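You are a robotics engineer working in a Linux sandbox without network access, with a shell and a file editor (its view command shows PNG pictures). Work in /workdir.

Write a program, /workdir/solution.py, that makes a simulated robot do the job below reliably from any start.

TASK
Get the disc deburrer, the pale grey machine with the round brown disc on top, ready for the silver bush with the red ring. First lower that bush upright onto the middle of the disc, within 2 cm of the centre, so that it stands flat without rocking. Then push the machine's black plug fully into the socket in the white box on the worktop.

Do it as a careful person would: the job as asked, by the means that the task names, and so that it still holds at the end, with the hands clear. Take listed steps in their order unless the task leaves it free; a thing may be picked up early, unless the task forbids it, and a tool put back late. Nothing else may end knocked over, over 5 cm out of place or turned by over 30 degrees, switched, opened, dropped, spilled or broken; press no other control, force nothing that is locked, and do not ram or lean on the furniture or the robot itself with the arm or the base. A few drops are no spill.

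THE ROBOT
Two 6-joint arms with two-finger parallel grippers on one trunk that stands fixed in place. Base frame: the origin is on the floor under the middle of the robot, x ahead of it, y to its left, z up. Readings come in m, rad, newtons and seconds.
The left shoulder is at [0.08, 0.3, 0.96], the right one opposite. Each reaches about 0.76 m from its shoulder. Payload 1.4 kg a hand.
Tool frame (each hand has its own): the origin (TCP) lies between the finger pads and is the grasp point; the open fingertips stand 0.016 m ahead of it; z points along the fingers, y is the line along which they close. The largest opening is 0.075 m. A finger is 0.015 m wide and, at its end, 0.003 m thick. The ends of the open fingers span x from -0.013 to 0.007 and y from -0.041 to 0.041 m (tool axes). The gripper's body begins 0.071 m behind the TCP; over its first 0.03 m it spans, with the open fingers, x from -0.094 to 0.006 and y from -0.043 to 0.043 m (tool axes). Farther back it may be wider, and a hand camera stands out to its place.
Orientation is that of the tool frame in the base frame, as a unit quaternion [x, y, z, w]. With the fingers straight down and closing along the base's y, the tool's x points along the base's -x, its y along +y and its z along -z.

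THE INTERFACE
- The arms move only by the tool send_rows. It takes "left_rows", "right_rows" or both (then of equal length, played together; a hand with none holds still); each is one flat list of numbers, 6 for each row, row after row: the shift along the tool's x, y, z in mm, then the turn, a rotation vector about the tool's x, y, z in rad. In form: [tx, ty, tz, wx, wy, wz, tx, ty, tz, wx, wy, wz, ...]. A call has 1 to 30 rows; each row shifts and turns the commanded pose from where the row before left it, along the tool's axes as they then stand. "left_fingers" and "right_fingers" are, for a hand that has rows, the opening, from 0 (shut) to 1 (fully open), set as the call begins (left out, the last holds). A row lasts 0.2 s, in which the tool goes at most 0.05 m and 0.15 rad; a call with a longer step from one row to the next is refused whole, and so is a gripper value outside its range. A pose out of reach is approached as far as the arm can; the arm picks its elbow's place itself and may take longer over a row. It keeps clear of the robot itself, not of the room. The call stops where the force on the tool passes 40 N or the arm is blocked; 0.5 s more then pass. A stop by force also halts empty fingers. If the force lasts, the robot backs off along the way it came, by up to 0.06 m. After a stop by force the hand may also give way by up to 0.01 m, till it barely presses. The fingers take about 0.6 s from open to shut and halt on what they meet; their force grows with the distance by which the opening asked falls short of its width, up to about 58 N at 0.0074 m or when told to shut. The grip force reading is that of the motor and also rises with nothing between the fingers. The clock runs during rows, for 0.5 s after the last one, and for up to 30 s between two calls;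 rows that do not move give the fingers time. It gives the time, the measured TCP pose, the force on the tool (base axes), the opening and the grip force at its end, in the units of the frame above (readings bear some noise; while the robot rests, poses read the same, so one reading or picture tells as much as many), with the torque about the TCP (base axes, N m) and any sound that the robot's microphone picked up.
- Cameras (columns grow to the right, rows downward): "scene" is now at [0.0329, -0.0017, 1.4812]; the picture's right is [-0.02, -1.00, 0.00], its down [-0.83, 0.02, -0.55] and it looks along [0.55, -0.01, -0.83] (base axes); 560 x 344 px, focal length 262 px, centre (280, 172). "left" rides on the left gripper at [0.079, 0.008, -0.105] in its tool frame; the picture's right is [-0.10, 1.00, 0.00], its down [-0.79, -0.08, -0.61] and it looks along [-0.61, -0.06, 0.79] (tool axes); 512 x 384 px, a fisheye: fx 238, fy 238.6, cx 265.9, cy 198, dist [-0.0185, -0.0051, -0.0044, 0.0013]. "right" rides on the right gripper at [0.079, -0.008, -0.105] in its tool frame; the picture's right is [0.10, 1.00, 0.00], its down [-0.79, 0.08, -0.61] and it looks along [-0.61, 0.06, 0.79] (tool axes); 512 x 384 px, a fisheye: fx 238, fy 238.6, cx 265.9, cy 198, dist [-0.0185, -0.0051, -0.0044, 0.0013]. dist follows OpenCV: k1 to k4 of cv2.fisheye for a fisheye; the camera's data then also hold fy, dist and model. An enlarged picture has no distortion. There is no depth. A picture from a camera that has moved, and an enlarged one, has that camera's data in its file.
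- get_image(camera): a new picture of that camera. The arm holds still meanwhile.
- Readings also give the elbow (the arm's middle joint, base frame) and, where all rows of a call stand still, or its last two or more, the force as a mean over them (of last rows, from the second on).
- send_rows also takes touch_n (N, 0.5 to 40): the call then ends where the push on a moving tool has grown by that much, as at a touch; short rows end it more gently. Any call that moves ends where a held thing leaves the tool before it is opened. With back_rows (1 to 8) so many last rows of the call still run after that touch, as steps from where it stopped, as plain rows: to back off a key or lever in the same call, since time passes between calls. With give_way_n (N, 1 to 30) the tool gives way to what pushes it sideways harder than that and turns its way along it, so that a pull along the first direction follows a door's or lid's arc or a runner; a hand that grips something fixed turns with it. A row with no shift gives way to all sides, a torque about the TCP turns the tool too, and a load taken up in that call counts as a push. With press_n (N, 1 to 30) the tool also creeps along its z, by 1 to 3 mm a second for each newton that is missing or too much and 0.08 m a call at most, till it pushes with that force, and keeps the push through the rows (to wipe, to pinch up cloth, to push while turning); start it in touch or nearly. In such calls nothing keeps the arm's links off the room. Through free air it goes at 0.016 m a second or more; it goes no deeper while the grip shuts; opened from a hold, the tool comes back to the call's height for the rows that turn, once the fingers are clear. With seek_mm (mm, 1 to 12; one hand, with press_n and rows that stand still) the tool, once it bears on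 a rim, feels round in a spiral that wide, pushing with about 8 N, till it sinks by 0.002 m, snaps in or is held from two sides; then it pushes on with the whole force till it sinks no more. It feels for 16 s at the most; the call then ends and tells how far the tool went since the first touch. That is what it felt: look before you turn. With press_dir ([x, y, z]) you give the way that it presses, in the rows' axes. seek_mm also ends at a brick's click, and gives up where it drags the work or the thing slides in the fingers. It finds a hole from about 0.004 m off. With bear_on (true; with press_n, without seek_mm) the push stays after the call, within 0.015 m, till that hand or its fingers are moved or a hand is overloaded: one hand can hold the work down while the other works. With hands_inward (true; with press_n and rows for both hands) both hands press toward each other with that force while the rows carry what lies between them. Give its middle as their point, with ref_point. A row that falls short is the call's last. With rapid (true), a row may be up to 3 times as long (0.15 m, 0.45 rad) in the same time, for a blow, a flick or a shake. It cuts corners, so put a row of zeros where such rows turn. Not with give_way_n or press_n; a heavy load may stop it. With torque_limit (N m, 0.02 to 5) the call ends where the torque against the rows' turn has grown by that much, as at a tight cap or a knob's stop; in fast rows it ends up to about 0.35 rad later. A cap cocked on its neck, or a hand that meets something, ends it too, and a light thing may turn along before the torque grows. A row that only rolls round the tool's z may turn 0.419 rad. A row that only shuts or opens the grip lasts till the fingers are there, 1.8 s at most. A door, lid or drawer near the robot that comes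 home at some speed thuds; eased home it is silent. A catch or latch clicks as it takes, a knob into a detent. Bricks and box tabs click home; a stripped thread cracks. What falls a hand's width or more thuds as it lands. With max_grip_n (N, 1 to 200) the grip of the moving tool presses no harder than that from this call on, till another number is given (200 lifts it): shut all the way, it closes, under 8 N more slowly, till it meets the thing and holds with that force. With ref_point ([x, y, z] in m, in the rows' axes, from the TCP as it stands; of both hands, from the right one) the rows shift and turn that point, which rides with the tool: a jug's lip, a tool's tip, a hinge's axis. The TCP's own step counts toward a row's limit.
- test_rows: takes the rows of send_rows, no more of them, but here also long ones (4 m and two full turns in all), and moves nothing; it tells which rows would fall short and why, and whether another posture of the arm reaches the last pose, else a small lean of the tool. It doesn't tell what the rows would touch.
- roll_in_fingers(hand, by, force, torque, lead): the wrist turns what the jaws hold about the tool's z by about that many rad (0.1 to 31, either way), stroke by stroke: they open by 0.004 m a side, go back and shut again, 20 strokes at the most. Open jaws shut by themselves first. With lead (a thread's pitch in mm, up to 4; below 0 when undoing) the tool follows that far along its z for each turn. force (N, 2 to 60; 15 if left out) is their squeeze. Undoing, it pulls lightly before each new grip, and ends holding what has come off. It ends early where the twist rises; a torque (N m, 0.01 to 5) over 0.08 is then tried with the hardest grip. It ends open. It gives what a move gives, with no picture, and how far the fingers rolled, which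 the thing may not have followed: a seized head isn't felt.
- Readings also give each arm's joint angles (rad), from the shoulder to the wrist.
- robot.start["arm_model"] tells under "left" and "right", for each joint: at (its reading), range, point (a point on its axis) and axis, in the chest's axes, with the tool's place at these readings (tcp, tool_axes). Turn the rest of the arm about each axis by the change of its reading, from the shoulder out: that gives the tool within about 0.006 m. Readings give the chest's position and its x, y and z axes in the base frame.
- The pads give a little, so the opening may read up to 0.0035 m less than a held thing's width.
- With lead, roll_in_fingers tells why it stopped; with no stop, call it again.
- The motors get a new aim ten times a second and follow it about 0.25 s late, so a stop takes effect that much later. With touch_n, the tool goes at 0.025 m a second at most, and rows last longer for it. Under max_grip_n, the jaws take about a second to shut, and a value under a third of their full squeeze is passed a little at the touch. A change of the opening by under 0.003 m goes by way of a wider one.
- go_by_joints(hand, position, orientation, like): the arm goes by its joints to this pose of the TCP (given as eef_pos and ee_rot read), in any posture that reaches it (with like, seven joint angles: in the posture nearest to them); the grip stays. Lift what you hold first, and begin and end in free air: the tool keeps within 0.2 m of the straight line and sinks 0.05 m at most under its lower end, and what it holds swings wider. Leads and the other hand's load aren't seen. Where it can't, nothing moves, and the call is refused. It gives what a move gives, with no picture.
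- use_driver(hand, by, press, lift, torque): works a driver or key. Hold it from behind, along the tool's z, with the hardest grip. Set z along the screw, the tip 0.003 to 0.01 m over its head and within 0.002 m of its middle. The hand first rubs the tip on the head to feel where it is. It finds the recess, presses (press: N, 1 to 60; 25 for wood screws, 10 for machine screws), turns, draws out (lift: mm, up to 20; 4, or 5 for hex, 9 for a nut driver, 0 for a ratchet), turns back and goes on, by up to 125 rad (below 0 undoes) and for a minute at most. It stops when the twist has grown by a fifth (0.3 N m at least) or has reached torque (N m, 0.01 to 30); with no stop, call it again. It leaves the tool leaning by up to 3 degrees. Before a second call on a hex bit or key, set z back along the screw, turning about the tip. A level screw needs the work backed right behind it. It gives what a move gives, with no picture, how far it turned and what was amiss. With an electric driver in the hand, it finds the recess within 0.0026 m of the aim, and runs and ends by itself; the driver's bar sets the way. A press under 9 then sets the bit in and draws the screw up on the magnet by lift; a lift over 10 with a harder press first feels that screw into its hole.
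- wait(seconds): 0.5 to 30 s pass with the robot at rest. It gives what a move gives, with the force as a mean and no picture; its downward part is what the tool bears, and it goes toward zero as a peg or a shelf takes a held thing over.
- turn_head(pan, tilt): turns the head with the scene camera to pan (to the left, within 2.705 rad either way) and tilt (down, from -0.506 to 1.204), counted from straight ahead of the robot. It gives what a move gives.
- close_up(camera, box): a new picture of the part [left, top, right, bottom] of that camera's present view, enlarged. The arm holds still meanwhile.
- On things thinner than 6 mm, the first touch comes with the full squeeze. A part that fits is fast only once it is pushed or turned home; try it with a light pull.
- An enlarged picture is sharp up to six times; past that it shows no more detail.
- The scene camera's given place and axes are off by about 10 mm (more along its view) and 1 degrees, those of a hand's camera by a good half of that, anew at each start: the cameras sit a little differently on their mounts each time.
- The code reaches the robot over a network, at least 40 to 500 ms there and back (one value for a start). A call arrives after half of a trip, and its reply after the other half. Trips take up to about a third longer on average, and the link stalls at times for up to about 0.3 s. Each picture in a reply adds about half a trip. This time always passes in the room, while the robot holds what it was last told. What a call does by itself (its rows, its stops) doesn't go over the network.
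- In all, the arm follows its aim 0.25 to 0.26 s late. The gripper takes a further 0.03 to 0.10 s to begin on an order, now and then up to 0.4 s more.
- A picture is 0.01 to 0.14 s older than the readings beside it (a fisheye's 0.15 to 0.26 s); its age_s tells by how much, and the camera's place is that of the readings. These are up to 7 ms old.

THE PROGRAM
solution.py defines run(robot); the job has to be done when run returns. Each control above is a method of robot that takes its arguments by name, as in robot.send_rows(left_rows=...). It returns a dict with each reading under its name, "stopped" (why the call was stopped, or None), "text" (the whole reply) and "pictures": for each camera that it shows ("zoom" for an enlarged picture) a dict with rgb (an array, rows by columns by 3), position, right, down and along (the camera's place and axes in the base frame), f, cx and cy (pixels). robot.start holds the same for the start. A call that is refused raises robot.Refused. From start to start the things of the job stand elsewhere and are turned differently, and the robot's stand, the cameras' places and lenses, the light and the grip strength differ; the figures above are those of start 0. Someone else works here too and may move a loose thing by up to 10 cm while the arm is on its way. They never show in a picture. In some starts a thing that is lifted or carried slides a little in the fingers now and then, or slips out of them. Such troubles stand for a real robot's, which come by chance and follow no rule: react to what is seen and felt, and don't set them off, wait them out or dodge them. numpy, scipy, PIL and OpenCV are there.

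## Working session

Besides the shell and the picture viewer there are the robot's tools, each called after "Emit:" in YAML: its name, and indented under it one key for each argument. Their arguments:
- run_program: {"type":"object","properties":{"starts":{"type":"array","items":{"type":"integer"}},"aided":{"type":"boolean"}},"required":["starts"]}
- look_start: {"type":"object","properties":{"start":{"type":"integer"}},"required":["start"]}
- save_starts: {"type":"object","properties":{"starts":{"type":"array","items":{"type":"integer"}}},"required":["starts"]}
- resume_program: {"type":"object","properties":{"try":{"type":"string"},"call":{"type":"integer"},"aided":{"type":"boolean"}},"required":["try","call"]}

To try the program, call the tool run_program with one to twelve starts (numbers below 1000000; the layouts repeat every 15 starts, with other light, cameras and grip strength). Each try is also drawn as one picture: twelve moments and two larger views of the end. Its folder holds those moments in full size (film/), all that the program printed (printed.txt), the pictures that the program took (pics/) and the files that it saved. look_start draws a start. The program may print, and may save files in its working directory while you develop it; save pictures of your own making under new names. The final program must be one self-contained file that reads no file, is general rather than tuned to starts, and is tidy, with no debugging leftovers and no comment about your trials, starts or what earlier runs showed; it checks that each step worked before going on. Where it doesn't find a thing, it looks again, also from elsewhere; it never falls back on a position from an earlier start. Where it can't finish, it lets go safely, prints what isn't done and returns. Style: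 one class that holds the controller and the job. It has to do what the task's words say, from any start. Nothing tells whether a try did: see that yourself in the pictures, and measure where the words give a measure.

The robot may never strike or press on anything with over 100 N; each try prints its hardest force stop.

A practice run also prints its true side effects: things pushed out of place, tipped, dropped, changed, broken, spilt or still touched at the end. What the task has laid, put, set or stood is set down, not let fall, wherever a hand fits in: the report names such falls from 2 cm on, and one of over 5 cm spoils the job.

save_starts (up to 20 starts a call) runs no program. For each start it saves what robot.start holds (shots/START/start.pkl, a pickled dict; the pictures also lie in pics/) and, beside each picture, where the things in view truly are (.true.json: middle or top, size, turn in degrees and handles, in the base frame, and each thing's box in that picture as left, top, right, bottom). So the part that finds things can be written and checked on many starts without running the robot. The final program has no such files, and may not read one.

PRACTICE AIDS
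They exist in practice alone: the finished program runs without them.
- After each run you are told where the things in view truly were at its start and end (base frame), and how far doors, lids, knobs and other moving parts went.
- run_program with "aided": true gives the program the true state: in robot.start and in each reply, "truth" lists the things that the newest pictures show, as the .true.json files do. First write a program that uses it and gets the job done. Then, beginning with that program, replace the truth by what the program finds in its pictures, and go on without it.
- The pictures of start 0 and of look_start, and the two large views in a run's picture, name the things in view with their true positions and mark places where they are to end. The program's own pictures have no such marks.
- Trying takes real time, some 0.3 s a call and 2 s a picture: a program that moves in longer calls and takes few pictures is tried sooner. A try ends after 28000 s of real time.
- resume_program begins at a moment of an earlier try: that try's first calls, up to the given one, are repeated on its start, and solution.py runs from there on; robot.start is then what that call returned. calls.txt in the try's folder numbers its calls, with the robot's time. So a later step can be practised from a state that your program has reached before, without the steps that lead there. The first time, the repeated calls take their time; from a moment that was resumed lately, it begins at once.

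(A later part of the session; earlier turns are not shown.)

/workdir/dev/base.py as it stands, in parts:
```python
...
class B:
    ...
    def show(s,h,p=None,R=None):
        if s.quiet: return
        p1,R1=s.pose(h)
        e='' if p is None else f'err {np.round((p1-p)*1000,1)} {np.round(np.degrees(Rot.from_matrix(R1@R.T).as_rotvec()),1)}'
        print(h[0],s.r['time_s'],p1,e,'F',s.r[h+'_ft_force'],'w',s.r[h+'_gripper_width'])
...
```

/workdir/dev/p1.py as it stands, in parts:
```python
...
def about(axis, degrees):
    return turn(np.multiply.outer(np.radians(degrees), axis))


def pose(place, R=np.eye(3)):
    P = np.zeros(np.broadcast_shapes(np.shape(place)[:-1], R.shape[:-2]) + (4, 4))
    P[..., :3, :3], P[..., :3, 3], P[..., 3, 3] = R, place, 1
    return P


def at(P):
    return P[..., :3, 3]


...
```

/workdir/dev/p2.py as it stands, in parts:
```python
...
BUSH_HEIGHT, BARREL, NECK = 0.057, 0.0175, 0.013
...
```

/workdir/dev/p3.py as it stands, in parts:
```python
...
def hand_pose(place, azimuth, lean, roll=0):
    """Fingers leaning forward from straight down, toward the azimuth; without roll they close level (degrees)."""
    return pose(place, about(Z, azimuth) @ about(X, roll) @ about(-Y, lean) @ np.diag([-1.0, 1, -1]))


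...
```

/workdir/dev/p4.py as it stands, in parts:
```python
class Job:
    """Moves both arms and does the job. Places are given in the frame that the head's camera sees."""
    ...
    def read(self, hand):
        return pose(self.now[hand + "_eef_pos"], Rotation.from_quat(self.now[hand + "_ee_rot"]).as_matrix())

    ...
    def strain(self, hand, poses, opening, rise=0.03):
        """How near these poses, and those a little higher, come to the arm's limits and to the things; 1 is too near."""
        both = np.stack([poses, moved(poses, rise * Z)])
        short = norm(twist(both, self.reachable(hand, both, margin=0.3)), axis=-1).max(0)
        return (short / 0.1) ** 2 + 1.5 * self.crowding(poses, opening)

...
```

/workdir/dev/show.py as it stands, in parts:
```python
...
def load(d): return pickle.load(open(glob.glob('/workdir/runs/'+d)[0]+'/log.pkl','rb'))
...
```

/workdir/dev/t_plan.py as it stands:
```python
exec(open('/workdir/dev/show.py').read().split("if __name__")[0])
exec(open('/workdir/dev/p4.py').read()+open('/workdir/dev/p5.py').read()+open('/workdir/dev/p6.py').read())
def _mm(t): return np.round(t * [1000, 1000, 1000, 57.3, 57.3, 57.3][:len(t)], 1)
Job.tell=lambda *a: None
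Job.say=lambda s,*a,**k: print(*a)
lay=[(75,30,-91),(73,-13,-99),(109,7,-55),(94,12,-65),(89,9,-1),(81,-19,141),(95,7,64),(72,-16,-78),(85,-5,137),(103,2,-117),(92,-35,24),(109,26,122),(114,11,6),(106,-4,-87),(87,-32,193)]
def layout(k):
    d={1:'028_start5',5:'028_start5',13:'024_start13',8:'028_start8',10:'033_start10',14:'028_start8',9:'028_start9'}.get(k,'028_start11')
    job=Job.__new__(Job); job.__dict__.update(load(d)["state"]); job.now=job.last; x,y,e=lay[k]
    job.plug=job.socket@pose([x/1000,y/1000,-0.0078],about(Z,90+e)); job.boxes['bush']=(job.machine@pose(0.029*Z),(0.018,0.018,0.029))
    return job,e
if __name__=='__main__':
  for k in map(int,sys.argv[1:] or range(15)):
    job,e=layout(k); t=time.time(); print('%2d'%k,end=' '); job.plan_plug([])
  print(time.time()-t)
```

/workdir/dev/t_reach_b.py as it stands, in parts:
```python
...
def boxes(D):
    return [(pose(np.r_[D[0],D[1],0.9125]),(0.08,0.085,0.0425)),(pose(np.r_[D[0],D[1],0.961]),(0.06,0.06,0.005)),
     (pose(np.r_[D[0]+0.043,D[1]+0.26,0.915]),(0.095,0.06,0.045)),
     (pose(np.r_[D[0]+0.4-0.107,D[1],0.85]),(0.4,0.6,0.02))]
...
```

```bash
cd /workdir/runs; for d in 04[789]_*; do echo "$d: $(grep -E 'bush width|left the tool|failed|in hand' $d/lines.txt | sed -E 's/^\*? *[0-9]+ +//; s/stopped in row ([0-9]+) \(left hand\): the held thing left the tool.*/SLIP row \1/; s/SEND left False//; s/yaw [-0-9.]+ //' | cut -c1-110 | tr '\n' '|')"; done | cut -c1-700
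```

```text
047_start0: 43.0 in hand [-0.2  0.7  0.6 -1.3 -0.3  0. ] 0.0248 TRUE [-76. 121. 163.] tilt 3|55.6 in hand [-0.3 -0.3  0.  -0.1 -0.1 -0.1] 0.0248 TRUE [ -4.  -8. 141.] tilt 2|
047_start1: 44.9  SLIP row 12|44.9 failed 0.0 TRUE [-84. 130.  29.] tilt 0|78.5  SLIP row 12|78.5 failed 0.0 TRUE [-83. 132.  29.] tilt 0|120.7 in hand [-2.2  2.1  0.3  1.7  2.6  0.1] 0.0249 TRUE [-71. 130. 169.] tilt 4|130.3 in hand [ 2.1 -0.7  0.3 -1.3 -3.1  0.2] 0.0249 TRUE [ -8. -12. 163.] tilt 4|
047_start2: 32.6  SLIP row 12|32.6 failed 0.0 TRUE [-88. 119.  18.] tilt 90|
047_start3: 37.5 in hand [ 3.1 -1.8 -0.7  0.1  1.1 -0.2] 0.0251 TRUE [-71. 154. 166.] tilt 3|49.2 in hand [-0.1  0.4 -0.3  0.2  0.7 -0.2] 0.0251 TRUE [ -5.  -3. 149.] tilt 2|
047_start4: 38.8 in hand [-1.3  0.2 -0.7  0.1  0.4 -0.2] 0.025 TRUE [-69. 144. 166.] tilt 4|51.9 in hand [ 1.  -0.7 -0.3 -0.4  0.1 -0.1] 0.025 TRUE [  3.  -2. 136.] tilt 3|
047_start6: 50.2 in hand [-0.6 -0.3  0.7  0.4 -0.   0.1] 0.0249 TRUE [ -7. 135. 170.] tilt 4|64.9 in hand [-0.1 -0.4 -0.  -0.2  0.4 -0.1] 0.0249 TRUE [ -1.  -7. 132.] tilt 1|
048_start10: 36.5 in hand [-1.7 -0.3  0.3  1.3  1.2  0.2] 0.0248 TRUE [-14. 122. 177.] tilt 5|44.9 in hand [ 0.9 -0.3 -0.1 -0.4 -1.1  0.1] 0.0248 TRUE [  2.  -1. 149.] tilt 1|
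048_start11: 
048_start12: 37.9 in hand [ 0.9 -0.6  0.7 -0.3 -1.1  0.5] 0.0251 TRUE [-65. 117. 166.] tilt 3|51.1 in hand [ 0.3 -0.4  0.4 -0.3 -0.4  0.2] 0.0251 TRUE [ -2.  -9. 136.] tilt 2|
048_start13: 24.1 failed 0.0451 TRUE [-79. 148.  29.] tilt 0|60.3 failed 0.0 TRUE [-69. 168.  29.] tilt 0|101.7  SLIP row 11|101.7 failed 0.0 TRUE [-68. 172.  29.] tilt 0|146.5 in hand [-2.5 -1.1  0.2 -0.7  5.2  0.1] 0.025 TRUE [-62. 172. 164.] tilt 3|157.3 in hand [-3.  -0.5 -9.1 -0.7  1.9 -0.1] 0.0248 TRUE [  0.  -5. 152.] tilt 2|
048_start14: 37.0 in hand [-4.4 -1.7 -5.6 -3.1  4.9 -0.2] 0.0248 TRUE [-39. 160. 161.] tilt 3|47.3 in hand [ 0.2 -0.2  0.1  0.3 -0.5 -0. ] 0.0248 TRUE [ -4.  -8. 145.] tilt 4|
048_start7: 39.6 in hand [-0.6  0.  -0.   0.5  1.  -0. ] 0.0251 TRUE [-27. 132. 162.] tilt 4|50.2 in hand [-0.2  0.6  0.   0.3  0.5 -0. ] 0.0251 TRUE [ -2.  -6. 140.] tilt 1|
048_start8: 40.2 in hand [-1.4  2.2 -3.3 -0.7  0.4 -0. ] 0.025 TRUE [-51. 128. 161.] tilt 4|50.4 in hand [-1.3  1.2 -4.1  5.7  4.5 -0. ] 0.025 TRUE [ -2.  -4. 145.] tilt 2|
048_start9: 35.2 in hand [-0.2  0.4 -1.5  0.4  1.1  0. ] 0.0251 TRUE [-44. 122. 167.] tilt 4|44.9 in hand [-4.1  1.9 -5.8  1.4  3.7  0.1] 0.025 TRUE [ 12.   4. 151.] tilt 1|
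049_start1: 43.0 bush width 34.2 TRUE [-86. 151.  29.] tilt 1|48.8 in hand [-1.2  1.1  0.3  1.4  1.8  0.2] 0.0342 TRUE [-77. 149. 174.] tilt 4|63.2 in hand [-0.8  0.2 -0.6 -0.1  1.  -0.1] 0.0342 TRUE [-13. -13. 142.] tilt 2|
049_start11: 41.1 bush width 33.9 TRUE [-86. 219.  29.] tilt 0|44.7  SLIP row 14|44.7 failed 0.0 TRUE [-80. 265.  18.] tilt 90|
049_start13: 25.3 failed 0.052 TRUE [-79. 148.  29.] tilt 0|57.9 bush width 34.0 TRUE [-79. 150.  29.] tilt 3|61.5  SLIP row 13|61.5 failed 0.0 TRUE [-57. 154.  29.] tilt 0|92.5 bush width 34.0 TRUE [-56. 156.  30.] tilt 4|97.8 in hand [-4.1  0.1 -2.1  2.   4.5  0.1] 0.034 TRUE [-48. 154. 160.] tilt 7|109.6 in hand [-0.   0.2  0.  -0.3 -0.4  0.1] 0.0342 TRUE [-12.   0. 148.] tilt 7|
049_start14: 22.2 failed 0.0518 TRUE [-47. 163.  29.] tilt 0|40.6 failed 0.0518 TRUE [-47. 163.  29.] tilt 0|59.1 failed 0.0518 TRUE [-47. 163.  29.] tilt 0|77.6 failed 0.0518 TRUE [-47. 163.  29.] tilt 0|96.0 failed 0.0518 TRUE [-47. 163.  29.] tilt 0|114.2 failed 0.0518 TRUE [-47. 163.  29.] tilt 0|132.6 failed 0.0518 TRUE [-47. 163.  29.] tilt 0|150.9 failed 0.0518 TRUE [-47. 163.  29.] tilt 0|
049_start2: 32.4 bush width 34.0 TRUE [-38. 120.  29.] tilt 0|37.8 in hand [-0.3  1.2  0.1  1.6  1.2  0.2] 0.034 TRUE [-31. 118. 164.] tilt 3|48.5 in hand [ 2.  -4.7  1.4 -4.6 -1.8 -0.1] 0.034 TRUE [  0.  -4. 136.] tilt 1|
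049_start3: 38.2 bush width 33.8 TRUE [-82. 152.  29.] tilt 2|41.4  SLIP row 13|41.4 failed 0.0 TRUE [-68. 151.  29.] tilt 0|73.6 bush width 34.4 TRUE [-68. 149.  29.] tilt 1|79.2 in hand [ 0.3 -1.9  0.7 -2.9 -7.  -0.4] 0.0344 TRUE [-56. 146. 172.] tilt 4|96.7 in hand [ 0.8  0.6  0.4  1.6 -2.1  0.2] 0.0341 TRUE [ -2.  10. 146.] tilt 7|
049_start8: 37.1 bush width 33.9 TRUE [-62. 130.  29.] tilt 0|39.9  SLIP row 11|39.9 failed 0.0 TRUE [-57. 135.  29.] tilt 0|68.6 bush width 33.9 TRUE [-57. 135.  29.] tilt 0|73.8 in hand [-4.2  0.7  0.   0.4  5.4  0. ] 0.0339 TRUE [-46. 132. 158.] tilt 3|83.9 in hand [ 1.6 -0.5 -0.1 -0.3 -1.6 -0. ] 0.0339 TRUE [  0.  -4. 145.] tilt 4|
```

```bash
cd /workdir/dev; cat t_pb.py; cat ed.py; cat sm.sh; cat show.py; python3 - <<'E'
import pickle,numpy as np
s=pickle.load(open('/workdir/shots/0/start.pkl','rb'))
m=s['arm_model']['left']
print(np.round(m['range'],2)); print(np.round(m['point'],3)); print(np.round(m['axis'],2)); print(m['tcp'])
E
```

```text
exec(open('/workdir/dev/t_plan.py').read().rsplit("if __name__",1)[0])
for d in ['047_start%d'%k for k in (0,1,2,3,4,6)]+['048_start%d'%k for k in range(7,15)]:
    job=Job.__new__(Job); job.__dict__.update(load(d)['state']); job.now=job.last; job.boxes.pop('bush',None)
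    off=np.array(job.T0['red-ringed short bush']['centre'])-job.T0['abrasive disc']['centre']; off[2]=-.096
    t=time.time(); print(d,_mm(off[:2]),end=' '); g=job.plan_bush(pose(at(job.machine)+off))
print(time.time()-t, job.boxes['bin'][1], at(job.boxes['bin'][0])-at(job.machine))
def sub(f,a,b):
    s=open(f).read(); assert s.count(a)==1,(f,a,s.count(a)); open(f,'w').write(s.replace(a,b))
def between(f,a,b,new):
    s=open(f).read(); i=s.index(a); j=s.index(b,i) if b else len(s); open(f,'w').write(s[:i]+new+s[j:])
#!/bin/bash
# sm.sh RUN [starts] : loud lines
r=$1; shift; for d in $(if [ $# = 0 ]; then ls -dv /workdir/runs/${r}_start*; else for s in "$@"; do echo /workdir/runs/${r}_start$s; done; fi); do echo "== $(basename $d)"; grep '^\*' $d/lines.txt | sed -E 's/^\* *//; s/ +/ /g; s/\[ /[/g; s/\.0 / /g; s/\. / /g; s/\.\]/]/g; s/stopped in row [0-9]+ \([a-z]+ hand\): //; s/SEND //; s/TRUE/T/; s/^([0-9]+) [0-9.]+ /\1 /; s/ gap .* cost/ cost/; s/ \(hand on something outside\); the c//' | cut -c1-${W:-125}; done
# show.py run_dir [fn substr] [first:last] : tiles the logged fits
exec(open('/workdir/dev/dv.py').read())
import glob
SH=dict(find_socket='socket_outline',find_machine='machine_outline',find_bush='bush_outline',find_plug='plug_outline',find_held_plug='held_outline')
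def load(d): return pickle.load(open(glob.glob('/workdir/runs/'+d)[0]+'/log.pkl','rb'))
def camof(L,e):
    c=e['cam']; R=axes(c['pose'])
    cam=camera(dict(rgb=L['pics'][e['pic']],right=R[:,0],down=R[:,1],along=R[:,2],position=at(c['pose']),f=c['f'],cx=c['centre'][0],cy=c['centre'][1])); cam['screens']=[cuboid(*b) if isinstance(b,tuple) else b for b in c['screens']]; return cam
def picture(L,k,size=360,marks=True):
    rgb=L['pics'][k]; im=gam(rgb,0.7).copy(); txt=''
    for e in L['log']:
        if e['pic']!=k: continue
        o=e['out']; o=o[0][0] if isinstance(o,tuple) else o
        txt=txt or '%d t%.0f %s'%(k,e['t'],e['tag'])
        if o and o['pose'] is not None:
            txt+=' %s%.2f'%(e['fn'][5],o['score'])
            _,uv,_,_,_,w,_=seen_as(camof(L,e),globals()[SH[e['fn']]],o['pose'])
            for q in uv[w>0]*marks: cv2.circle(im,tuple(int(round(x*16)) for x in q),16,(0,255,0) if e['fn'] in('find_socket','find_machine') else (255,0,255),-1,cv2.LINE_AA,4)
    if rgb.shape[0]!=344: im=im[::-1,::-1]
    im=cv2.resize(im,None,fx=size/im.shape[1],fy=size/im.shape[1],interpolation=cv2.INTER_AREA).copy()
    cv2.putText(im,txt,(3,14),0,0.45,(0,0,0),3); cv2.putText(im,txt,(3,14),0,0.45,(255,255,0),1)
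    return im
if __name__=='__main__':
    ims=[]; size=int(sys.argv[1])
    for spec in sys.argv[2:]:
        d,_,sel=spec.partition('@'); L=load(d); ks=list(range(len(L['pics'])))
        if sel: ks=eval('ks[%s]'%sel) if ':' in sel else [ks[int(i)] for i in sel.split(',')]
        ims+=[picture(L,k,size) for k in ks]
    tile(ims,max(1,min(len(ims),1300//size)),'/workdir/dev/t.png')
[[-2.58  3.02]
 [-1.54  2.06]
 [ 0.    0.  ]
 [ 0.03  3.05]
 [-1.54  1.54]
 [ 0.03  3.11]
 [-2.06  2.06]]
[[ 0.06   0.3   -0.041]
 [ 0.08   0.3    0.   ]
 [ 0.08   0.3    0.   ]
 [ 0.199  0.3    0.236]
 [ 0.441  0.301  0.165]
 [ 0.48   0.301  0.091]
 [ 0.441  0.301  0.056]]
[[ 0.    0.   -1.  ]
 [-0.    1.    0.  ]
 [ 0.    0.    0.  ]
 [-0.    1.    0.  ]
 [-0.    1.    0.  ]
 [ 1.    0.    0.  ]
 [ 0.    0.01  1.  ]]
[0.397, 0.2997, -0.0751]
```

View /workdir/runs/049_start11/film.png

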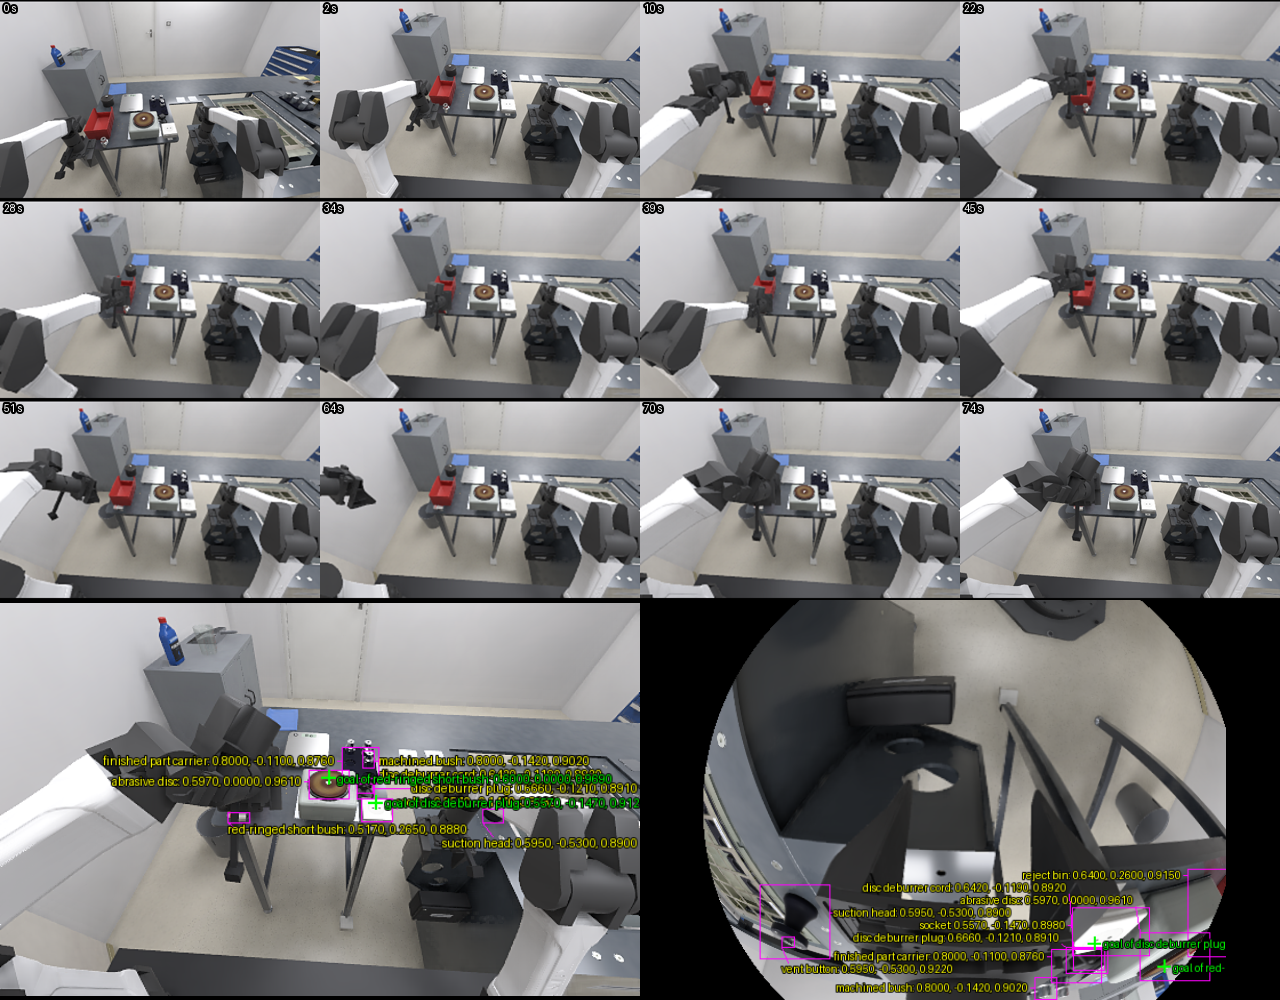

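```bash
cd /workdir/dev; cat dv.py; head -20 t_plan.py; cat > t_ly.py <<'E'
exec(open('/workdir/dev/t_plan.py').read().rsplit("if __name__",1)[0])
def study(d,off):
    job=Job.__new__(Job); job.__dict__.update(load(d)['state']); job.now=job.last; job.boxes.pop('bush',None)
    place=at(job.machine)+np.r_[off,-.096+BARREL]
    print(d,np.round(at(job.machine),3),off)
    leans=np.arange(-100,101,10); hs=(0.025,0.047)
    # cost of standing it on disc / on table for each lean (best azimuth), with tilt 0 or 20
    az=np.arange(-180,180,10)
    def endcost(P,h,tl):
        L,A=np.meshgrid(leans,az,indexing='ij')
        hands=hand_pose(at(P)+h*Z,A,L-np.sign(L)*np.minimum(np.abs(L),tl))@pose(-0.003*Z)
        c=job.strain('left',hands,0.05)
        return c.min(1),az[c.argmin(1)]
    ends={}
    for h in hs:
        for name,P in (('disc',job.machine),('table',pose(place-BARREL*Z))):
            for tl in (0,20):
                ends[h,name,tl]=endcost(P,h,tl)
                if VERB: print(h,name,tl,np.round(ends[h,name,tl][0],1), ends[h,name,tl][1])
    for yaw in range(-180,180,30):
        B=pose(place,about(Z,yaw)@about(Y,90))@pose(-0.02*Z)
        out=[]
        for h in hs:
            L,A=np.meshgrid(leans,np.r_[-20:21:10,160:201:10],indexing='ij')
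            hands=B@hand_pose(h*Z,A,L)@pose(-0.003*Z)
            c=job.strain('left',hands,0.05,0.06)
            for name,tl in (('disc',0),('disc',20),('table',20)):
                t=c+ends[h,name,tl][0][:,None]; i=np.unravel_index(t.argmin(),t.shape)
                out.append('%s%d %5.1f L%4d A%4d'%(name[0],tl,t[i],L[i],A[i]))
        print('%4d'%yaw,' | '.join(out))
VERB=1
study('047_start0',(-0.06,0.14))
VERB=0
study('047_start1',(-0.04,0.14))
E
OMP_NUM_THREADS=1 python3 t_ly.py
```

```text
import pickle, sys, time
exec(open('/workdir/dev/p1.py').read()); exec(open('/workdir/dev/p2.py').read()); exec(open('/workdir/dev/p3.py').read())
from ov import tile, gam
from data import truth, pics
np.set_printoptions(precision=2,suppress=True,linewidth=170)
def crop(rgb,cam,c,items,ppm=2.4,n=220,flip=False,g=0.7):
    u=project(cam,c); k=ppm*1000/scale(cam,c)
    M=np.array([[k,0,0],[0,k,0]],float)*(-1 if flip else 1); M[:,2]=n/2-M[:,:2]@u
    im=gam(cv2.warpAffine(rgb,M,(n,n),flags=cv2.INTER_CUBIC),g)
    for shape,P,col in items:
        _,uv,_,_,_,w,_=seen_as(cam,shape,P)
        for q in uv[w>0]@M[:,:2].T+M[:,2]:
            cv2.circle(im,tuple(int(round(x*16)) for x in q),10,col,-1,cv2.LINE_AA,4)
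    return im
def yaw(P): return np.degrees(np.arctan2(P[1,0],P[0,0]))
def tune(keys,items,shape,sigma,rounds=3,step=0.0008,reach=0.0015,steps={},**kw):
    """items: [cam,P]"""
    def ev(keep=False):
        tot=0
        for it in items:
            f=fit(it[0],shape,it[1],sigma,reach,prior=it[2] if len(it)>2 else None,**kw); tot+=f['score']
            if keep: it[1]=f['pose']
        return tot/len(items)
    best=ev(True)
    for r in range(rounds):
        for k in keys:
            for d in(1,-1):
                d*=steps.get(k,step)/2**r; mv=False
                while True:
                    G[k]+=d; s=ev()
                    if s>best+3e-4: best=ev(True); mv=True
                    else: G[k]-=d; break
                if mv: break
        print('%.3f'%best,{k:round(G[k]*1000,2) for k in keys},flush=True)
exec(open('/workdir/dev/show.py').read().split("if __name__")[0])
exec(open('/workdir/dev/p4.py').read()+open('/workdir/dev/p5.py').read()+open('/workdir/dev/p6.py').read())
def _mm(t): return np.round(t * [1000, 1000, 1000, 57.3, 57.3, 57.3][:len(t)], 1)
Job.tell=lambda *a: None
Job.say=lambda s,*a,**k: print(*a)
lay=[(75,30,-91),(73,-13,-99),(109,7,-55),(94,12,-65),(89,9,-1),(81,-19,141),(95,7,64),(72,-16,-78),(85,-5,137),(103,2,-117),(92,-35,24),(109,26,122),(114,11,6),(106,-4,-87),(87,-32,193)]
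def layout(k):
    d={1:'028_start5',5:'028_start5',13:'024_start13',8:'028_start8',10:'033_start10',14:'028_start8',9:'028_start9'}.get(k,'028_start11')
    job=Job.__new__(Job); job.__dict__.update(load(d)["state"]); job.now=job.last; x,y,e=lay[k]
    job.plug=job.socket@pose([x/1000,y/1000,-0.0078],about(Z,90+e)); job.boxes['bush']=(job.machine@pose(0.029*Z),(0.018,0.018,0.029))
    return job,e
if __name__=='__main__':
  for k in map(int,sys.argv[1:] or range(15)):
    job,e=layout(k); t=time.time(); print('%2d'%k,end=' '); job.plan_plug([])
  print(time.time()-t)
047_start0 [0.61 0.02 0.97] (-0.06, 0.14)
0.025 disc 0 [1604.6 1779.   279.1   53.9   14.2    9.3   11.8   16.6   22.7   30.1   39.1   49.5   28.7   13.     3.5    0.2    0.1    0.1    0.1    0.     0.5] [  90  130 -130   90   90   90   90   90   90   90   90   80  -30  -30  -30  -30    0   20   20   10    0]
0.025 disc 20 [279.1  53.9  14.2   9.3  11.8  16.6  22.7  30.1  39.1  39.1  39.1  39.1  39.1  49.5  28.7  13.    3.5   0.2   0.1   0.1   0.1] [-130   90   90   90   90   90   90   90   90   90   90   90   90   80  -30  -30  -30  -30    0   20   20]
0.025 table 0 [1727.6  552.8  181.6   56.    24.9   12.7    8.1    6.7   10.1    6.     8.6    1.9    0.4    0.2    0.2    0.1    0.1    0.1    0.     0.8    5.5] [-180 -180 -160 -160 -160 -150 -150 -150  120 -140    0    0    0  -80  -10  -30  -30  -30  -30   10   20]
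0.025 table 20 [181.6  56.   24.9  12.7   8.1   6.7  10.1   6.    8.6   8.6   8.6   8.6   8.6   1.9   0.4   0.2   0.2   0.1   0.1   0.1   0. ] [-160 -160 -160 -150 -150 -150  120 -140    0    0    0    0    0    0    0  -80  -10  -30  -30  -30  -30]
0.047 disc 0 [5329.6  458.7   60.3   14.7   10.6   11.8   15.3   20.6   27.2   35.2   44.9   55.9   33.5   16.2    5.2    0.3    0.     0.     0.     0.     0.5] [  60 -180   90   90   90   90   90   90   90   90   90   80  -30  -30  -30  -30    0   10    0    0    0]
0.047 disc 20 [60.3 14.7 10.6 11.8 15.3 20.6 27.2 35.2 44.9 44.9 44.9 44.9 44.9 55.9 33.5 16.2  5.2  0.3  0.   0.   0. ] [ 90  90  90  90  90  90  90  90  90  90  90  90  90  80 -30 -30 -30 -30   0  10   0]
0.047 table 0 [1241.7  212.    95.8   32.    10.     6.2    7.     6.7    6.3    6.4    3.3    2.6    0.2    0.1    0.1    0.     0.     0.     0.     0.4    4.5] [-180 -180 -170 -150 -150 -150 -150 -150 -140 -140  100    0    0  -70  -10  -20  -20  -20  -20   10   20]
0.047 table 20 [95.8 32.  10.   6.2  7.   6.7  6.3  6.4  3.3  3.3  3.3  3.3  3.3  2.6  0.2  0.1  0.1  0.   0.   0.   0. ] [-170 -150 -150 -150 -150 -150 -140 -140  100  100  100  100  100    0    0  -70  -10  -20  -20  -20  -20]
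-180 d0   9.8 L -50 A 180 | d20   9.9 L -70 A 180 | t20   6.4 L -30 A 180 | d0  11.3 L -60 A 180 | d20  12.0 L -80 A 180 | t20   3.5 L -10 A 180
-150 d0   5.0 L  50 A  10 | d20   5.6 L  70 A  10 | t20   5.0 L  50 A  10 | d0   3.1 L  60 A  10 | d20   4.1 L  70 A  10 | t20   3.0 L  50 A  10
-120 d0   3.6 L 100 A  20 | d20   3.2 L 100 A  20 | t20   3.2 L 100 A  20 | d0  11.1 L 100 A  20 | d20  10.7 L 100 A  20 | t20   9.6 L -70 A 200
 -90 d0   4.7 L 100 A  20 | d20   4.3 L 100 A  20 | t20   4.3 L 100 A  20 | d0  18.4 L -70 A 200 | d20  12.8 L -80 A 190 | t20   9.8 L -70 A 200
 -60 d0  16.7 L 100 A -10 | d20  16.3 L 100 A -10 | t20  16.3 L 100 A -10 | d0  60.0 L -70 A 180 | d20  32.9 L -90 A 200 | t20  42.0 L -80 A 180
 -30 d0   7.7 L 100 A -10 | d20   7.3 L 100 A -10 | t20   7.3 L 100 A -10 | d0  15.4 L 100 A -20 | d20  15.0 L 100 A -20 | t20  15.0 L 100 A -20
   0 d0   3.2 L 100 A -10 | d20   2.8 L 100 A -10 | t20   2.8 L 100 A -10 | d0   5.8 L 100 A -10 | d20   5.4 L 100 A -10 | t20   5.4 L 100 A -10
  30 d0  13.0 L 100 A  10 | d20  12.6 L 100 A  10 | t20  12.5 L 100 A  10 | d0  18.5 L 100 A  10 | d20  18.1 L 100 A  10 | t20  18.1 L 100 A  10
  60 d0   2.1 L 100 A -10 | d20   1.7 L 100 A -10 | t20   1.7 L 100 A -10 | d0   8.8 L 100 A -20 | d20   8.4 L 100 A -20 | t20   8.4 L 100 A -20
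  90 d0   3.6 L 100 A -20 | d20   3.2 L 100 A -20 | t20   3.2 L 100 A -20 | d0  13.3 L -60 A 170 | d20  12.0 L -80 A 170 | t20   7.7 L -70 A 170
 120 d0   7.4 L  50 A   0 | d20   7.8 L  70 A -10 | t20   7.4 L  50 A   0 | d0   5.4 L  60 A -10 | d20   6.2 L  70 A -10 | t20   5.5 L  60 A -10
 150 d0   9.8 L -50 A 180 | d20  10.6 L -70 A 180 | t20   6.4 L -30 A 180 | d0  11.3 L -60 A 180 | d20  13.0 L -70 A 180 | t20   3.5 L -10 A 180
047_start1 [ 0.65 -0.    0.97] (-0.04, 0.14)
-180 d0  37.0 L -50 A 180 | d20  39.0 L -60 A 180 | t20  12.2 L -50 A 180 | d0  41.0 L -50 A 180 | d20  42.9 L -70 A 190 | t20  12.3 L -10 A 180
-150 d0  11.5 L  80 A  20 | d20  11.6 L  80 A  20 | t20  11.5 L  80 A  20 | d0   7.5 L  70 A  10 | d20   9.4 L  80 A  20 | t20   7.4 L  60 A  20
-120 d0   5.5 L 100 A  20 | d20   5.1 L 100 A  20 | t20   5.1 L 100 A  20 | d0  54.4 L -60 A 200 | d20  44.9 L -80 A 200 | t20  28.9 L -60 A 200
 -90 d0   5.5 L 100 A  20 | d20   5.1 L 100 A  20 | t20   5.1 L 100 A  20 | d0  55.2 L 100 A  20 | d20  45.9 L -80 A 200 | t20  30.0 L -80 A 200
 -60 d0  42.4 L 100 A -10 | d20  42.0 L 100 A -10 | t20  42.0 L 100 A -10 | d0 104.3 L 100 A -20 | d20  82.6 L -90 A 200 | t20  67.7 L -80 A 200
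 -30 d0  26.3 L 100 A -10 | d20  25.9 L 100 A -10 | t20  25.9 L 100 A -10 | d0  41.4 L 100 A -20 | d20  40.9 L 100 A -20 | t20  40.9 L 100 A -20
   0 d0  16.9 L 100 A -10 | d20  16.5 L 100 A -10 | t20  16.5 L 100 A -10 | d0  23.9 L 100 A -10 | d20  23.4 L 100 A -10 | t20  23.4 L 100 A -10
  30 d0  29.3 L 100 A   0 | d20  28.9 L 100 A   0 | t20  28.9 L 100 A   0 | d0  43.1 L 100 A  10 | d20  42.6 L 100 A  10 | t20  42.6 L 100 A  10
  60 d0   3.8 L 100 A -20 | d20   3.4 L 100 A -20 | t20   3.4 L 100 A -20 | d0  21.6 L 100 A -20 | d20  21.2 L 100 A -20 | t20  21.2 L 100 A -20
  90 d0   4.0 L 100 A -20 | d20   3.6 L 100 A -20 | t20   3.6 L 100 A -20 | d0   8.5 L 100 A -20 | d20   8.0 L 100 A -20 | t20   8.0 L 100 A -20
 120 d0   8.6 L  70 A -10 | d20  11.5 L  80 A -10 | t20   8.7 L  70 A -10 | d0   7.4 L  60 A -10 | d20  10.7 L  80 A -10 | t20   7.1 L  60 A -10
 150 d0  36.6 L -50 A 180 | d20  38.6 L -60 A 180 | t20  11.7 L -50 A 180 | d0  41.0 L -50 A 180 | d20  43.4 L -60 A 180 | t20  12.3 L -10 A 180
```

```bash
cd /workdir/runs; grep -h -i "reach" */printed.txt */lines.txt | cut -c1-400 | sed -E 's/^[* ]*[0-9]+ +[0-9.]+ //' | sort | uniq -c | sort -rn | head -12; cat 047_start2/lines.txt | cut -c1-150; cat 047_start2/calls.txt | sed -n 20,32p | cut -c1-150
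```

```text
      5 SEND left False None ["left hand out of reach, approached as far as the arm can: row 1 (row 1: the arm can't take"]
      2 SEND right False stopped in row 3 (right hand): the force on the tool passed its limit at 40 N (the readings are from after the stop); the commanded pose is now the measured one ["right hand out of reach, approached as far as the arm can: row 2 (row 2: the arm can't take that pose from this posture; short by 0.009 m and 0.017 rad)", 'stopped in row 3 (right hand): the force on the tool p
      2 SEND right False None ['right hand out of reach, approached as far as the arm can: row 1 (row 1: the arm is stretc']
      2 SEND right False None ["right hand out of reach, approached as far as the arm can: row 1 (row 1: the arm can't tak"]
      2  43.2 SEND right False None ["right hand out of reach, approached as far as the arm can: row 1 (row 1: the arm can't take that pose from this posture; short by 0.0 m and 0.07 rad)"]
      1 right hand out of reach, approached as far as the arm can: row 4 (row 4: joint 4 at its end (1 is at the shoulder); short by 0.034 m and 0.0 rad)
      1 right hand out of reach, approached as far as the arm can: row 1 (row 1: joint 4 at its end (1 is at the shoulder); short by 0.023 m and 0.0 rad)
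      1 right hand out of reach, approached as far as the arm can row 3 (row 3: the arm is stretched; short by 0.01 m and 0.017 rad)
      1 right hand out of reach, approached as far as the arm can row 3 (row 3: the arm is stretched; short by 0.01 m and 0.0 rad)
      1 left hand out of reach, approached as far as the arm can: row 4 (row 4: joint 4 at its end (1 is at the shoulder); short by 0.036 m and 0.0 rad)
      1 left hand out of reach, approached as far as the arm can: row 1 (row 1: joint 4 at its end (1 is at the shoulder); short by 0.01 m and 0.0 rad)
      1 dict_keys(['stopped', 'text', 'time_s', 'left_eef_pos', 'left_ee_rot', 'left_ft_force', 'left_wrist_torque', 'left_gripper_width', 'left_gripper_force', 'left_joint angles', 'left_elbow', 'left hand out of reach, approached as far as the arm can', 'right_eef_pos', 'right_ee_rot', 'right_ft_force', 'right_wrist_torque', 'right_gripper_width', 'right_gripper_force', 'right_joint angles', 'right_elbo
  12  12.8 bearings left True 0.80 1.00 [ 1.4 -4.9  3.6  0.6  1.8 -0.3]
* 13  12.8 bush from head [-40.1 117.9 -96.7] TRUE [-39. 120.  29.] yaw -127.0 tilt 0
* 13  12.8 plan bush 0.47 [-70] 55
  16  21.5 settle left True 1 [-1.4 -0.6  0.1  0.4  0.   0. ] lead [ 1.8  1.6 -2.7 -0.4  0.3 -0.2]
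  18  22.6 bush shift [ 3.4 10.   3.5] tilt 2.7 TRUE [-39. 120.  29.] yaw -127.0 tilt 0
  21  26.4 settle left True 2 [-0.7 -0.  -1.2 -0.  -0.   0. ] lead [ 0.3  1.5 -5.5 -0.3  0.7 -0. ]
  23  27.6 bush shift [-0.5  0.2 -0.1] tilt 2.6 TRUE [-39. 120.  29.] yaw -127.0 tilt 0
  23  27.6 settle left True 0 [-0.2 -0.1 -1.2 -0.  -0.   0. ] lead [ 0.3  1.4 -5.4 -0.3  0.7 -0. ]
* 25  32.6 SEND left False stopped in row 12 (left hand): the held thing left the tool; the commanded pose is no []
* 25  32.6 failed 0.0 TRUE [-88. 119.  18.] yaw -71.0 tilt 90
  32  54.2 bearings left True 0.82 1.00 [-0.2 -0.1 -0.3 -0.   0.1 -0.1]
* 36  54.2 GAVE UP the bush is not to be seen
20 25.4 s send_rows
21 26.4 s send_rows
22 27.6 s wait
23 27.6 s close_up
24 29.7 s send_rows
25 32.6 s send_rows
26 34.8 s send_rows
27 41.3 s send_rows
28 43.3 s send_rows
29 49.9 s send_rows
30 52.6 s send_rows
31 54.2 s wait
32 54.3 s close_up
```

```bash
cd /workdir/dev; python3 - <<'E'
exec(open('/workdir/dev/show.py').read().split("if __name__")[0])
for d in ('049_start11','047_start2','049_start14'):
    L=load(d); print(d,[(e['pic'],e['fn'][5:8],round(e['t'])) for e in L['log']][:22])
E
python3 show.py 420 '049_start11@3,4,5,8,9,10'
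```

```text
049_start11 [(0, 'soc', 1), (1, 'soc', 1), (2, 'mac', 1), (3, 'mac', 18), (4, 'bus', 18), (5, 'bus', 28), (6, 'bus', 34), (7, 'mac', 53), (8, 'bus', 53), (9, 'bus', 53), (10, 'bus', 53), (11, 'mac', 61), (12, 'bus', 61), (13, 'bus', 61), (14, 'bus', 61), (15, 'mac', 70), (16, 'bus', 70), (17, 'bus', 70), (18, 'bus', 70)]
047_start2 [(0, 'soc', 1), (1, 'soc', 1), (2, 'mac', 1), (3, 'mac', 13), (4, 'bus', 13), (5, 'bus', 23), (6, 'bus', 28), (7, 'mac', 54), (8, 'bus', 54), (9, 'bus', 54), (10, 'bus', 54), (11, 'bus', 54)]
049_start14 [(0, 'soc', 1), (1, 'soc', 1), (2, 'mac', 1), (3, 'mac', 13), (4, 'bus', 13), (5, 'bus', 22), (6, 'mac', 32), (7, 'bus', 32), (8, 'bus', 41), (9, 'mac', 50), (10, 'bus', 50), (11, 'bus', 59), (12, 'mac', 68), (13, 'bus', 68), (14, 'bus', 78), (15, 'mac', 87), (16, 'bus', 87), (17, 'bus', 96), (18, 'mac', 105), (19, 'bus', 105), (20, 'bus', 114), (21, 'mac', 123)]
```

View /workdir/dev/t.png

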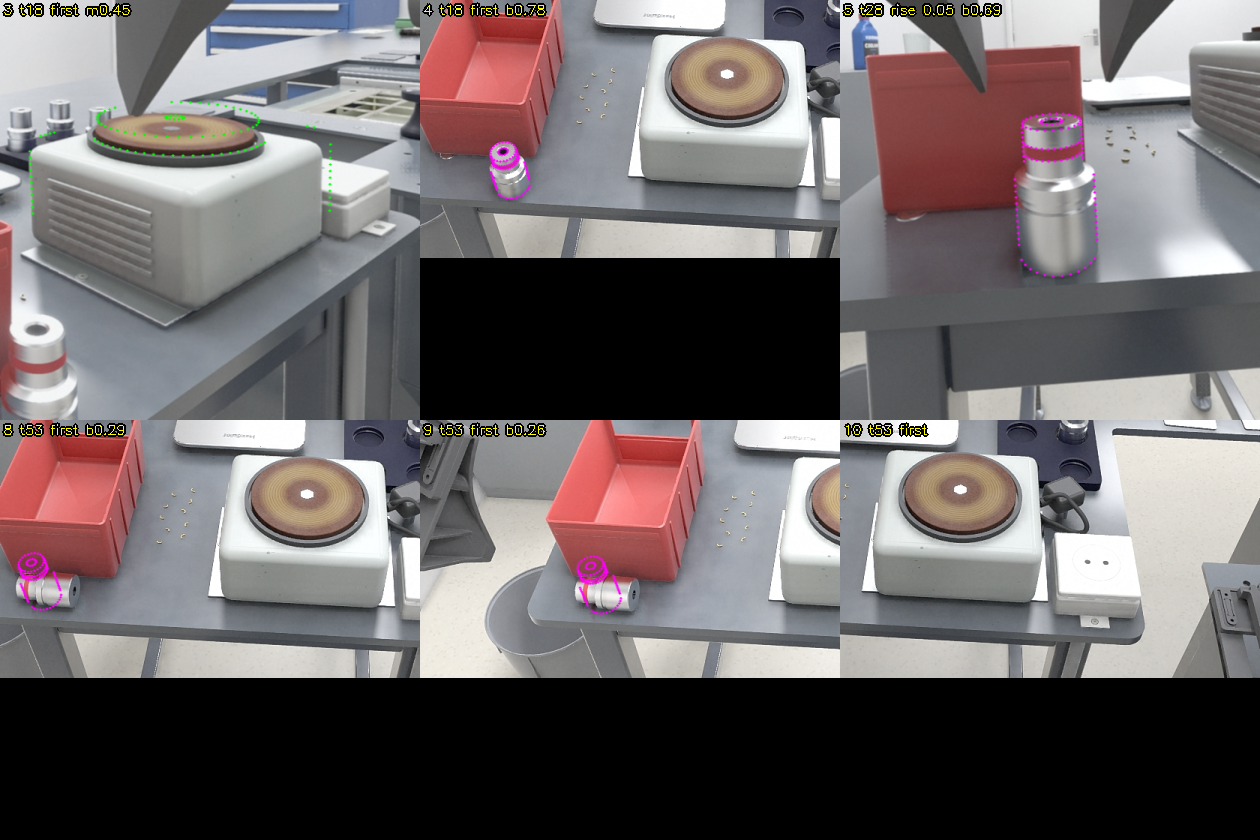

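```bash
cd /workdir/runs; for h in left right; do echo $h; grep -h "bearings $h" 04[789]*/lines.txt | sed -E 's/.*(True|False) ([0-9.]+) ([0-9.]+).*/\2/' | cut -c1-4 | awk '{printf "%.2f\n", int($1*20)/20}' | sort | uniq -c | tr '\n' ' '; echo; done; grep "bearings left" 04[789]*/lines.txt | awk '{for(i=1;i<=NF;i++) if($i=="True"||$i=="False"){ if($(i+1)<0.62) print}}' | cut -c1-120;  grep -E "low|down|in hand|bush from head" 049_start{1,2,3,8,13}/lines.txt | grep -v plug | sed -E 's/ +/ /g; s/049_start//; s/.lines.txt//' | cut -c1-130
```

```text
left
      3 0.25       2 0.30       3 0.35       7 0.40       7 0.45       4 0.50       3 0.55       2 0.60      11 0.65      10 0.70      21 0.75      18 0.80       1 0.85 
right
      1 0.20       1 0.25       1 0.35       4 0.45       9 0.50       8 0.55      18 0.60      12 0.65      26 0.70      47 0.75      45 0.80      16 0.85       1 0.90 
047_start0/lines.txt:  53  87.6 bearings left True 0.56 1.00 [7.6 1.6 2.2 0.2 0.8 0.4]
047_start3/lines.txt:  50  80.7 bearings left True 0.48 1.00 [ 6.5 -4.1  2.5  0.2  1.6 -0.1]
048_start12/lines.txt:  50  80.1 bearings left False 0.26 1.00 [0. 0. 0. 0. 0. 0.]
048_start13/lines.txt:  12  15.6 bearings left False 0.29 1.00 [0. 0. 0. 0. 0. 0.]
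048_start9/lines.txt:  47  69.3 bearings left True 0.59 1.00 [-3.  -1.2  1.7 -0.4 -0.2 -0.1]
049_start1/lines.txt:  35  63.2 bearings left True 0.48 0.74 [ -7.1 -17.3  -8.2  -3.7  -5.3   1.3]
049_start1/lines.txt:  42  80.4 bearings left True 0.43 0.81 [-2.4  5.9  1.2  0.7  0.6  0.7]
049_start1/lines.txt:  50 103.0 bearings left False 0.31 0.97 [0. 0. 0. 0. 0. 0.]
049_start11/lines.txt:  12  17.6 bearings left True 0.45 0.94 [-4.6  2.4 -5.3 -0.7 -0.1  0. ]
049_start11/lines.txt:  32  52.6 bearings left False 0.38 0.96 [0. 0. 0. 0. 0. 0.]
049_start13/lines.txt:  12  15.7 bearings left False 0.38 0.68 [0. 0. 0. 0. 0. 0.]
049_start13/lines.txt:  23  34.8 bearings left True 0.56 0.82 [ 14.1  -3.1 -15.9   0.7   5.5   0.1]
049_start13/lines.txt:  45  69.3 bearings left True 0.53 0.95 [ 1.5  0.4 -0.3 -0.1  0.  -1. ]
049_start13/lines.txt:  88 150.1 bearings left True 0.48 0.73 [ -1.  -21.2  10.    1.   -0.6  -2.9]
049_start14/lines.txt:  12  13.0 bearings left True 0.43 0.93 [ 54.9 -34.3   2.    3.3   2.6  -2.2]
049_start14/lines.txt:  23  31.6 bearings left True 0.44 0.97 [0.8 1.2 1.5 0.7 0.6 0.7]
049_start14/lines.txt:  34  49.8 bearings left True 0.44 0.97 [-3.4  2.7 -0.2 -0.1 -0.3  0.2]
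049_start14/lines.txt:  45  68.3 bearings left True 0.43 0.98 [ 1.8 -4.   0.6  0.2  0.1  0. ]
049_start14/lines.txt:  56  86.8 bearings left True 0.46 0.96 [-2.   1.3 -1.5 -0.3 -0.1  0.2]
049_start14/lines.txt:  67 105.2 bearings left True 0.45 0.96 [-2.4 -0.2 -0.6 -0.3  0.2  0.4]
049_start14/lines.txt:  78 123.3 bearings left True 0.46 0.95 [-0.4 -1.5  0.4  0.1  0.1  0.1]
049_start14/lines.txt:  89 141.8 bearings left True 0.44 0.96 [ 2.5 -2.7 -2.4 -0.3 -0.1 -0.2]
049_start2/lines.txt:  36  48.5 bearings left True 0.50 1.00 [ -3.2  -1.  -11.1  -1.1  -0.3   0.6]
049_start3/lines.txt:  12  16.6 bearings left True 0.44 0.90 [ -0.5  -9.  -14.8  -0.3  -4.4  -0.5]
049_start3/lines.txt:  32  50.4 bearings left False 0.35 0.81 [0. 0. 0. 0. 0. 0.]
049_start3/lines.txt:  57  96.7 bearings left True 0.50 1.00 [-13.2  21.3   2.5   2.3   4.3   2.4]
049_start3/lines.txt:  64 106.5 bearings left True 0.53 0.77 [12.1 -8.3 -5.4  1.5  0.6 -0.6]
049_start3/lines.txt:  75 133.6 bearings left False 0.27 0.66 [0. 0. 0. 0. 0. 0.]
049_start8/lines.txt:  12  15.4 bearings left False 0.32 0.83 [0. 0. 0. 0. 0. 0.]
1:* 13 18.8 bush from head [-80.9 153.3 -97.9] TRUE [-86. 149. 29.] yaw 23.0 tilt 0
1:* 29 48.8 in hand [-1.2 1.1 0.3 1.4 1.8 0.2] 0.0342 TRUE [-77. 149. 174.] yaw 24.0 tilt 4
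1:* 36 63.2 in hand [-0.8 0.2 -0.6 -0.1 1. -0.1] 0.0342 TRUE [-13. -13. 142.] yaw 19.0 tilt 2
1:* 43 83.7 low TRUE [ -6. -2. 135.] yaw 18.0 tilt 4 [5.5, -3.7, -0.1]
1: 44 87.5 down [-7.8 3.8 -8.3 0.8 2.7 -0.1] [-5.4, 3.6, -0.7]
1:* 51 103.0 bush from head [-13.5 -0.6 -0.2] TRUE [-16. -1. 125.] yaw 24.0 tilt 0
2:* 13 13.4 bush from head [-40.4 117.8 -96.5] TRUE [-39. 120. 29.] yaw -127.0 tilt 0
2:* 30 37.8 in hand [-0.3 1.2 0.1 1.6 1.2 0.2] 0.034 TRUE [-31. 118. 164.] yaw -127.0 tilt 3
2:* 37 48.5 in hand [ 2. -4.7 1.4 -4.6 -1.8 -0.1] 0.034 TRUE [ 0. -4. 136.] yaw -127.0 tilt 1
2:* 44 65.6 low TRUE [ 2. -1. 126.] yaw -128.0 tilt 6 [8.0, -3.8, 2.2]
2: 45 68.6 down [-2.6 0.1 0.4 0.5 0.6 -0.1] [-6.4, 2.5, 0.0]
2:* 52 81.9 bush from head [-0.9 1.9 -0.7] TRUE [ -2. 2. 125.] yaw -113.0 tilt 0
3:* 13 16.6 bush from head [-78.4 158. -97.8] TRUE [-82. 157. 29.] yaw -164.0 tilt 0
3:* 33 50.4 bush from head [-64.5 151.5 -97.8] TRUE [-68. 151. 29.] yaw -157.0 tilt 0
3:* 50 79.2 in hand [ 0.3 -1.9 0.7 -2.9 -7. -0.4] 0.0344 TRUE [-56. 146. 172.] yaw -156.0 tilt 4
3:* 58 96.7 in hand [ 0.8 0.6 0.4 1.6 -2.1 0.2] 0.0341 TRUE [ -2. 10. 146.] yaw 175.0 tilt 7
3:* 68 115.3 low TRUE [ 1. -4. 135.] yaw 176.0 tilt 4 [-5.4, 2.6, -1.1]
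3: 69 118.6 down [-3.5 1.4 -3.2 0.6 1.8 0. ] [-1.3, 0.4, 2.2]
3:* 76 133.6 bush from head [-3.6 0.6 -0.8] TRUE [ -5. 0. 125.] yaw 161.0 tilt 0
8:* 13 15.4 bush from head [-59.8 133.8 -97.8] TRUE [-62. 130. 29.] yaw 33.0 tilt 0
8:* 33 48.6 bush from head [-55. 139.3 -97.7] TRUE [-57. 135. 29.] yaw 25.0 tilt 0
8:* 47 73.8 in hand [-4.2 0.7 0. 0.4 5.4 0. ] 0.0339 TRUE [-46. 132. 158.] yaw 25.0 tilt 3
8:* 54 83.9 in hand [ 1.6 -0.5 -0.1 -0.3 -1.6 -0. ] 0.0339 TRUE [ 0. -4. 145.] yaw 25.0 tilt 4
8:* 62 96.3 low TRUE [ -1. 0. 131.] yaw 25.0 tilt 3 [-3.0, 1.9, -0.8]
8: 63 99.7 down [-2.9 1.4 -2.3 0.7 1.1 -0.1] [2.0, -1.7, 5.0]
8:* 70 111.5 bush from head [-1.4 0.7 0.7] TRUE [ -2. 1. 125.] yaw 55.0 tilt 0
13:* 13 15.7 bush from head [-82.1 145.1 -96.8] TRUE [-79. 148. 29.] yaw 152.0 tilt 0
13:* 24 34.8 bush from head [-81.7 145.2 -96.9] TRUE [-79. 148. 29.] yaw 152.0 tilt 0
13:* 46 69.3 bush from head [-61.8 150.9 -96.4] TRUE [-57. 154. 29.] yaw 153.0 tilt 0
13:* 64 97.8 in hand [-4.1 0.1 -2.1 2. 4.5 0.1] 0.034 TRUE [-48. 154. 160.] yaw 156.0 tilt 7
13:* 71 109.6 in hand [-0. 0.2 0. -0.3 -0.4 0.1] 0.0342 TRUE [-12. 0. 148.] yaw 141.0 tilt 7
13:* 81 130.7 low TRUE [ 3. -1. 126.] yaw 142.0 tilt 3 [11.7, -9.4, 2.4]
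13: 82 134.5 down [-3.4 3.7 -3.2 1.2 1.3 -0.2] [-4.5, 3.2, 1.9]
13:* 89 150.1 bush from head [ 0.7 2.5 -0.5] TRUE [ -1. 3. 125.] yaw 157.0 tilt 0
```

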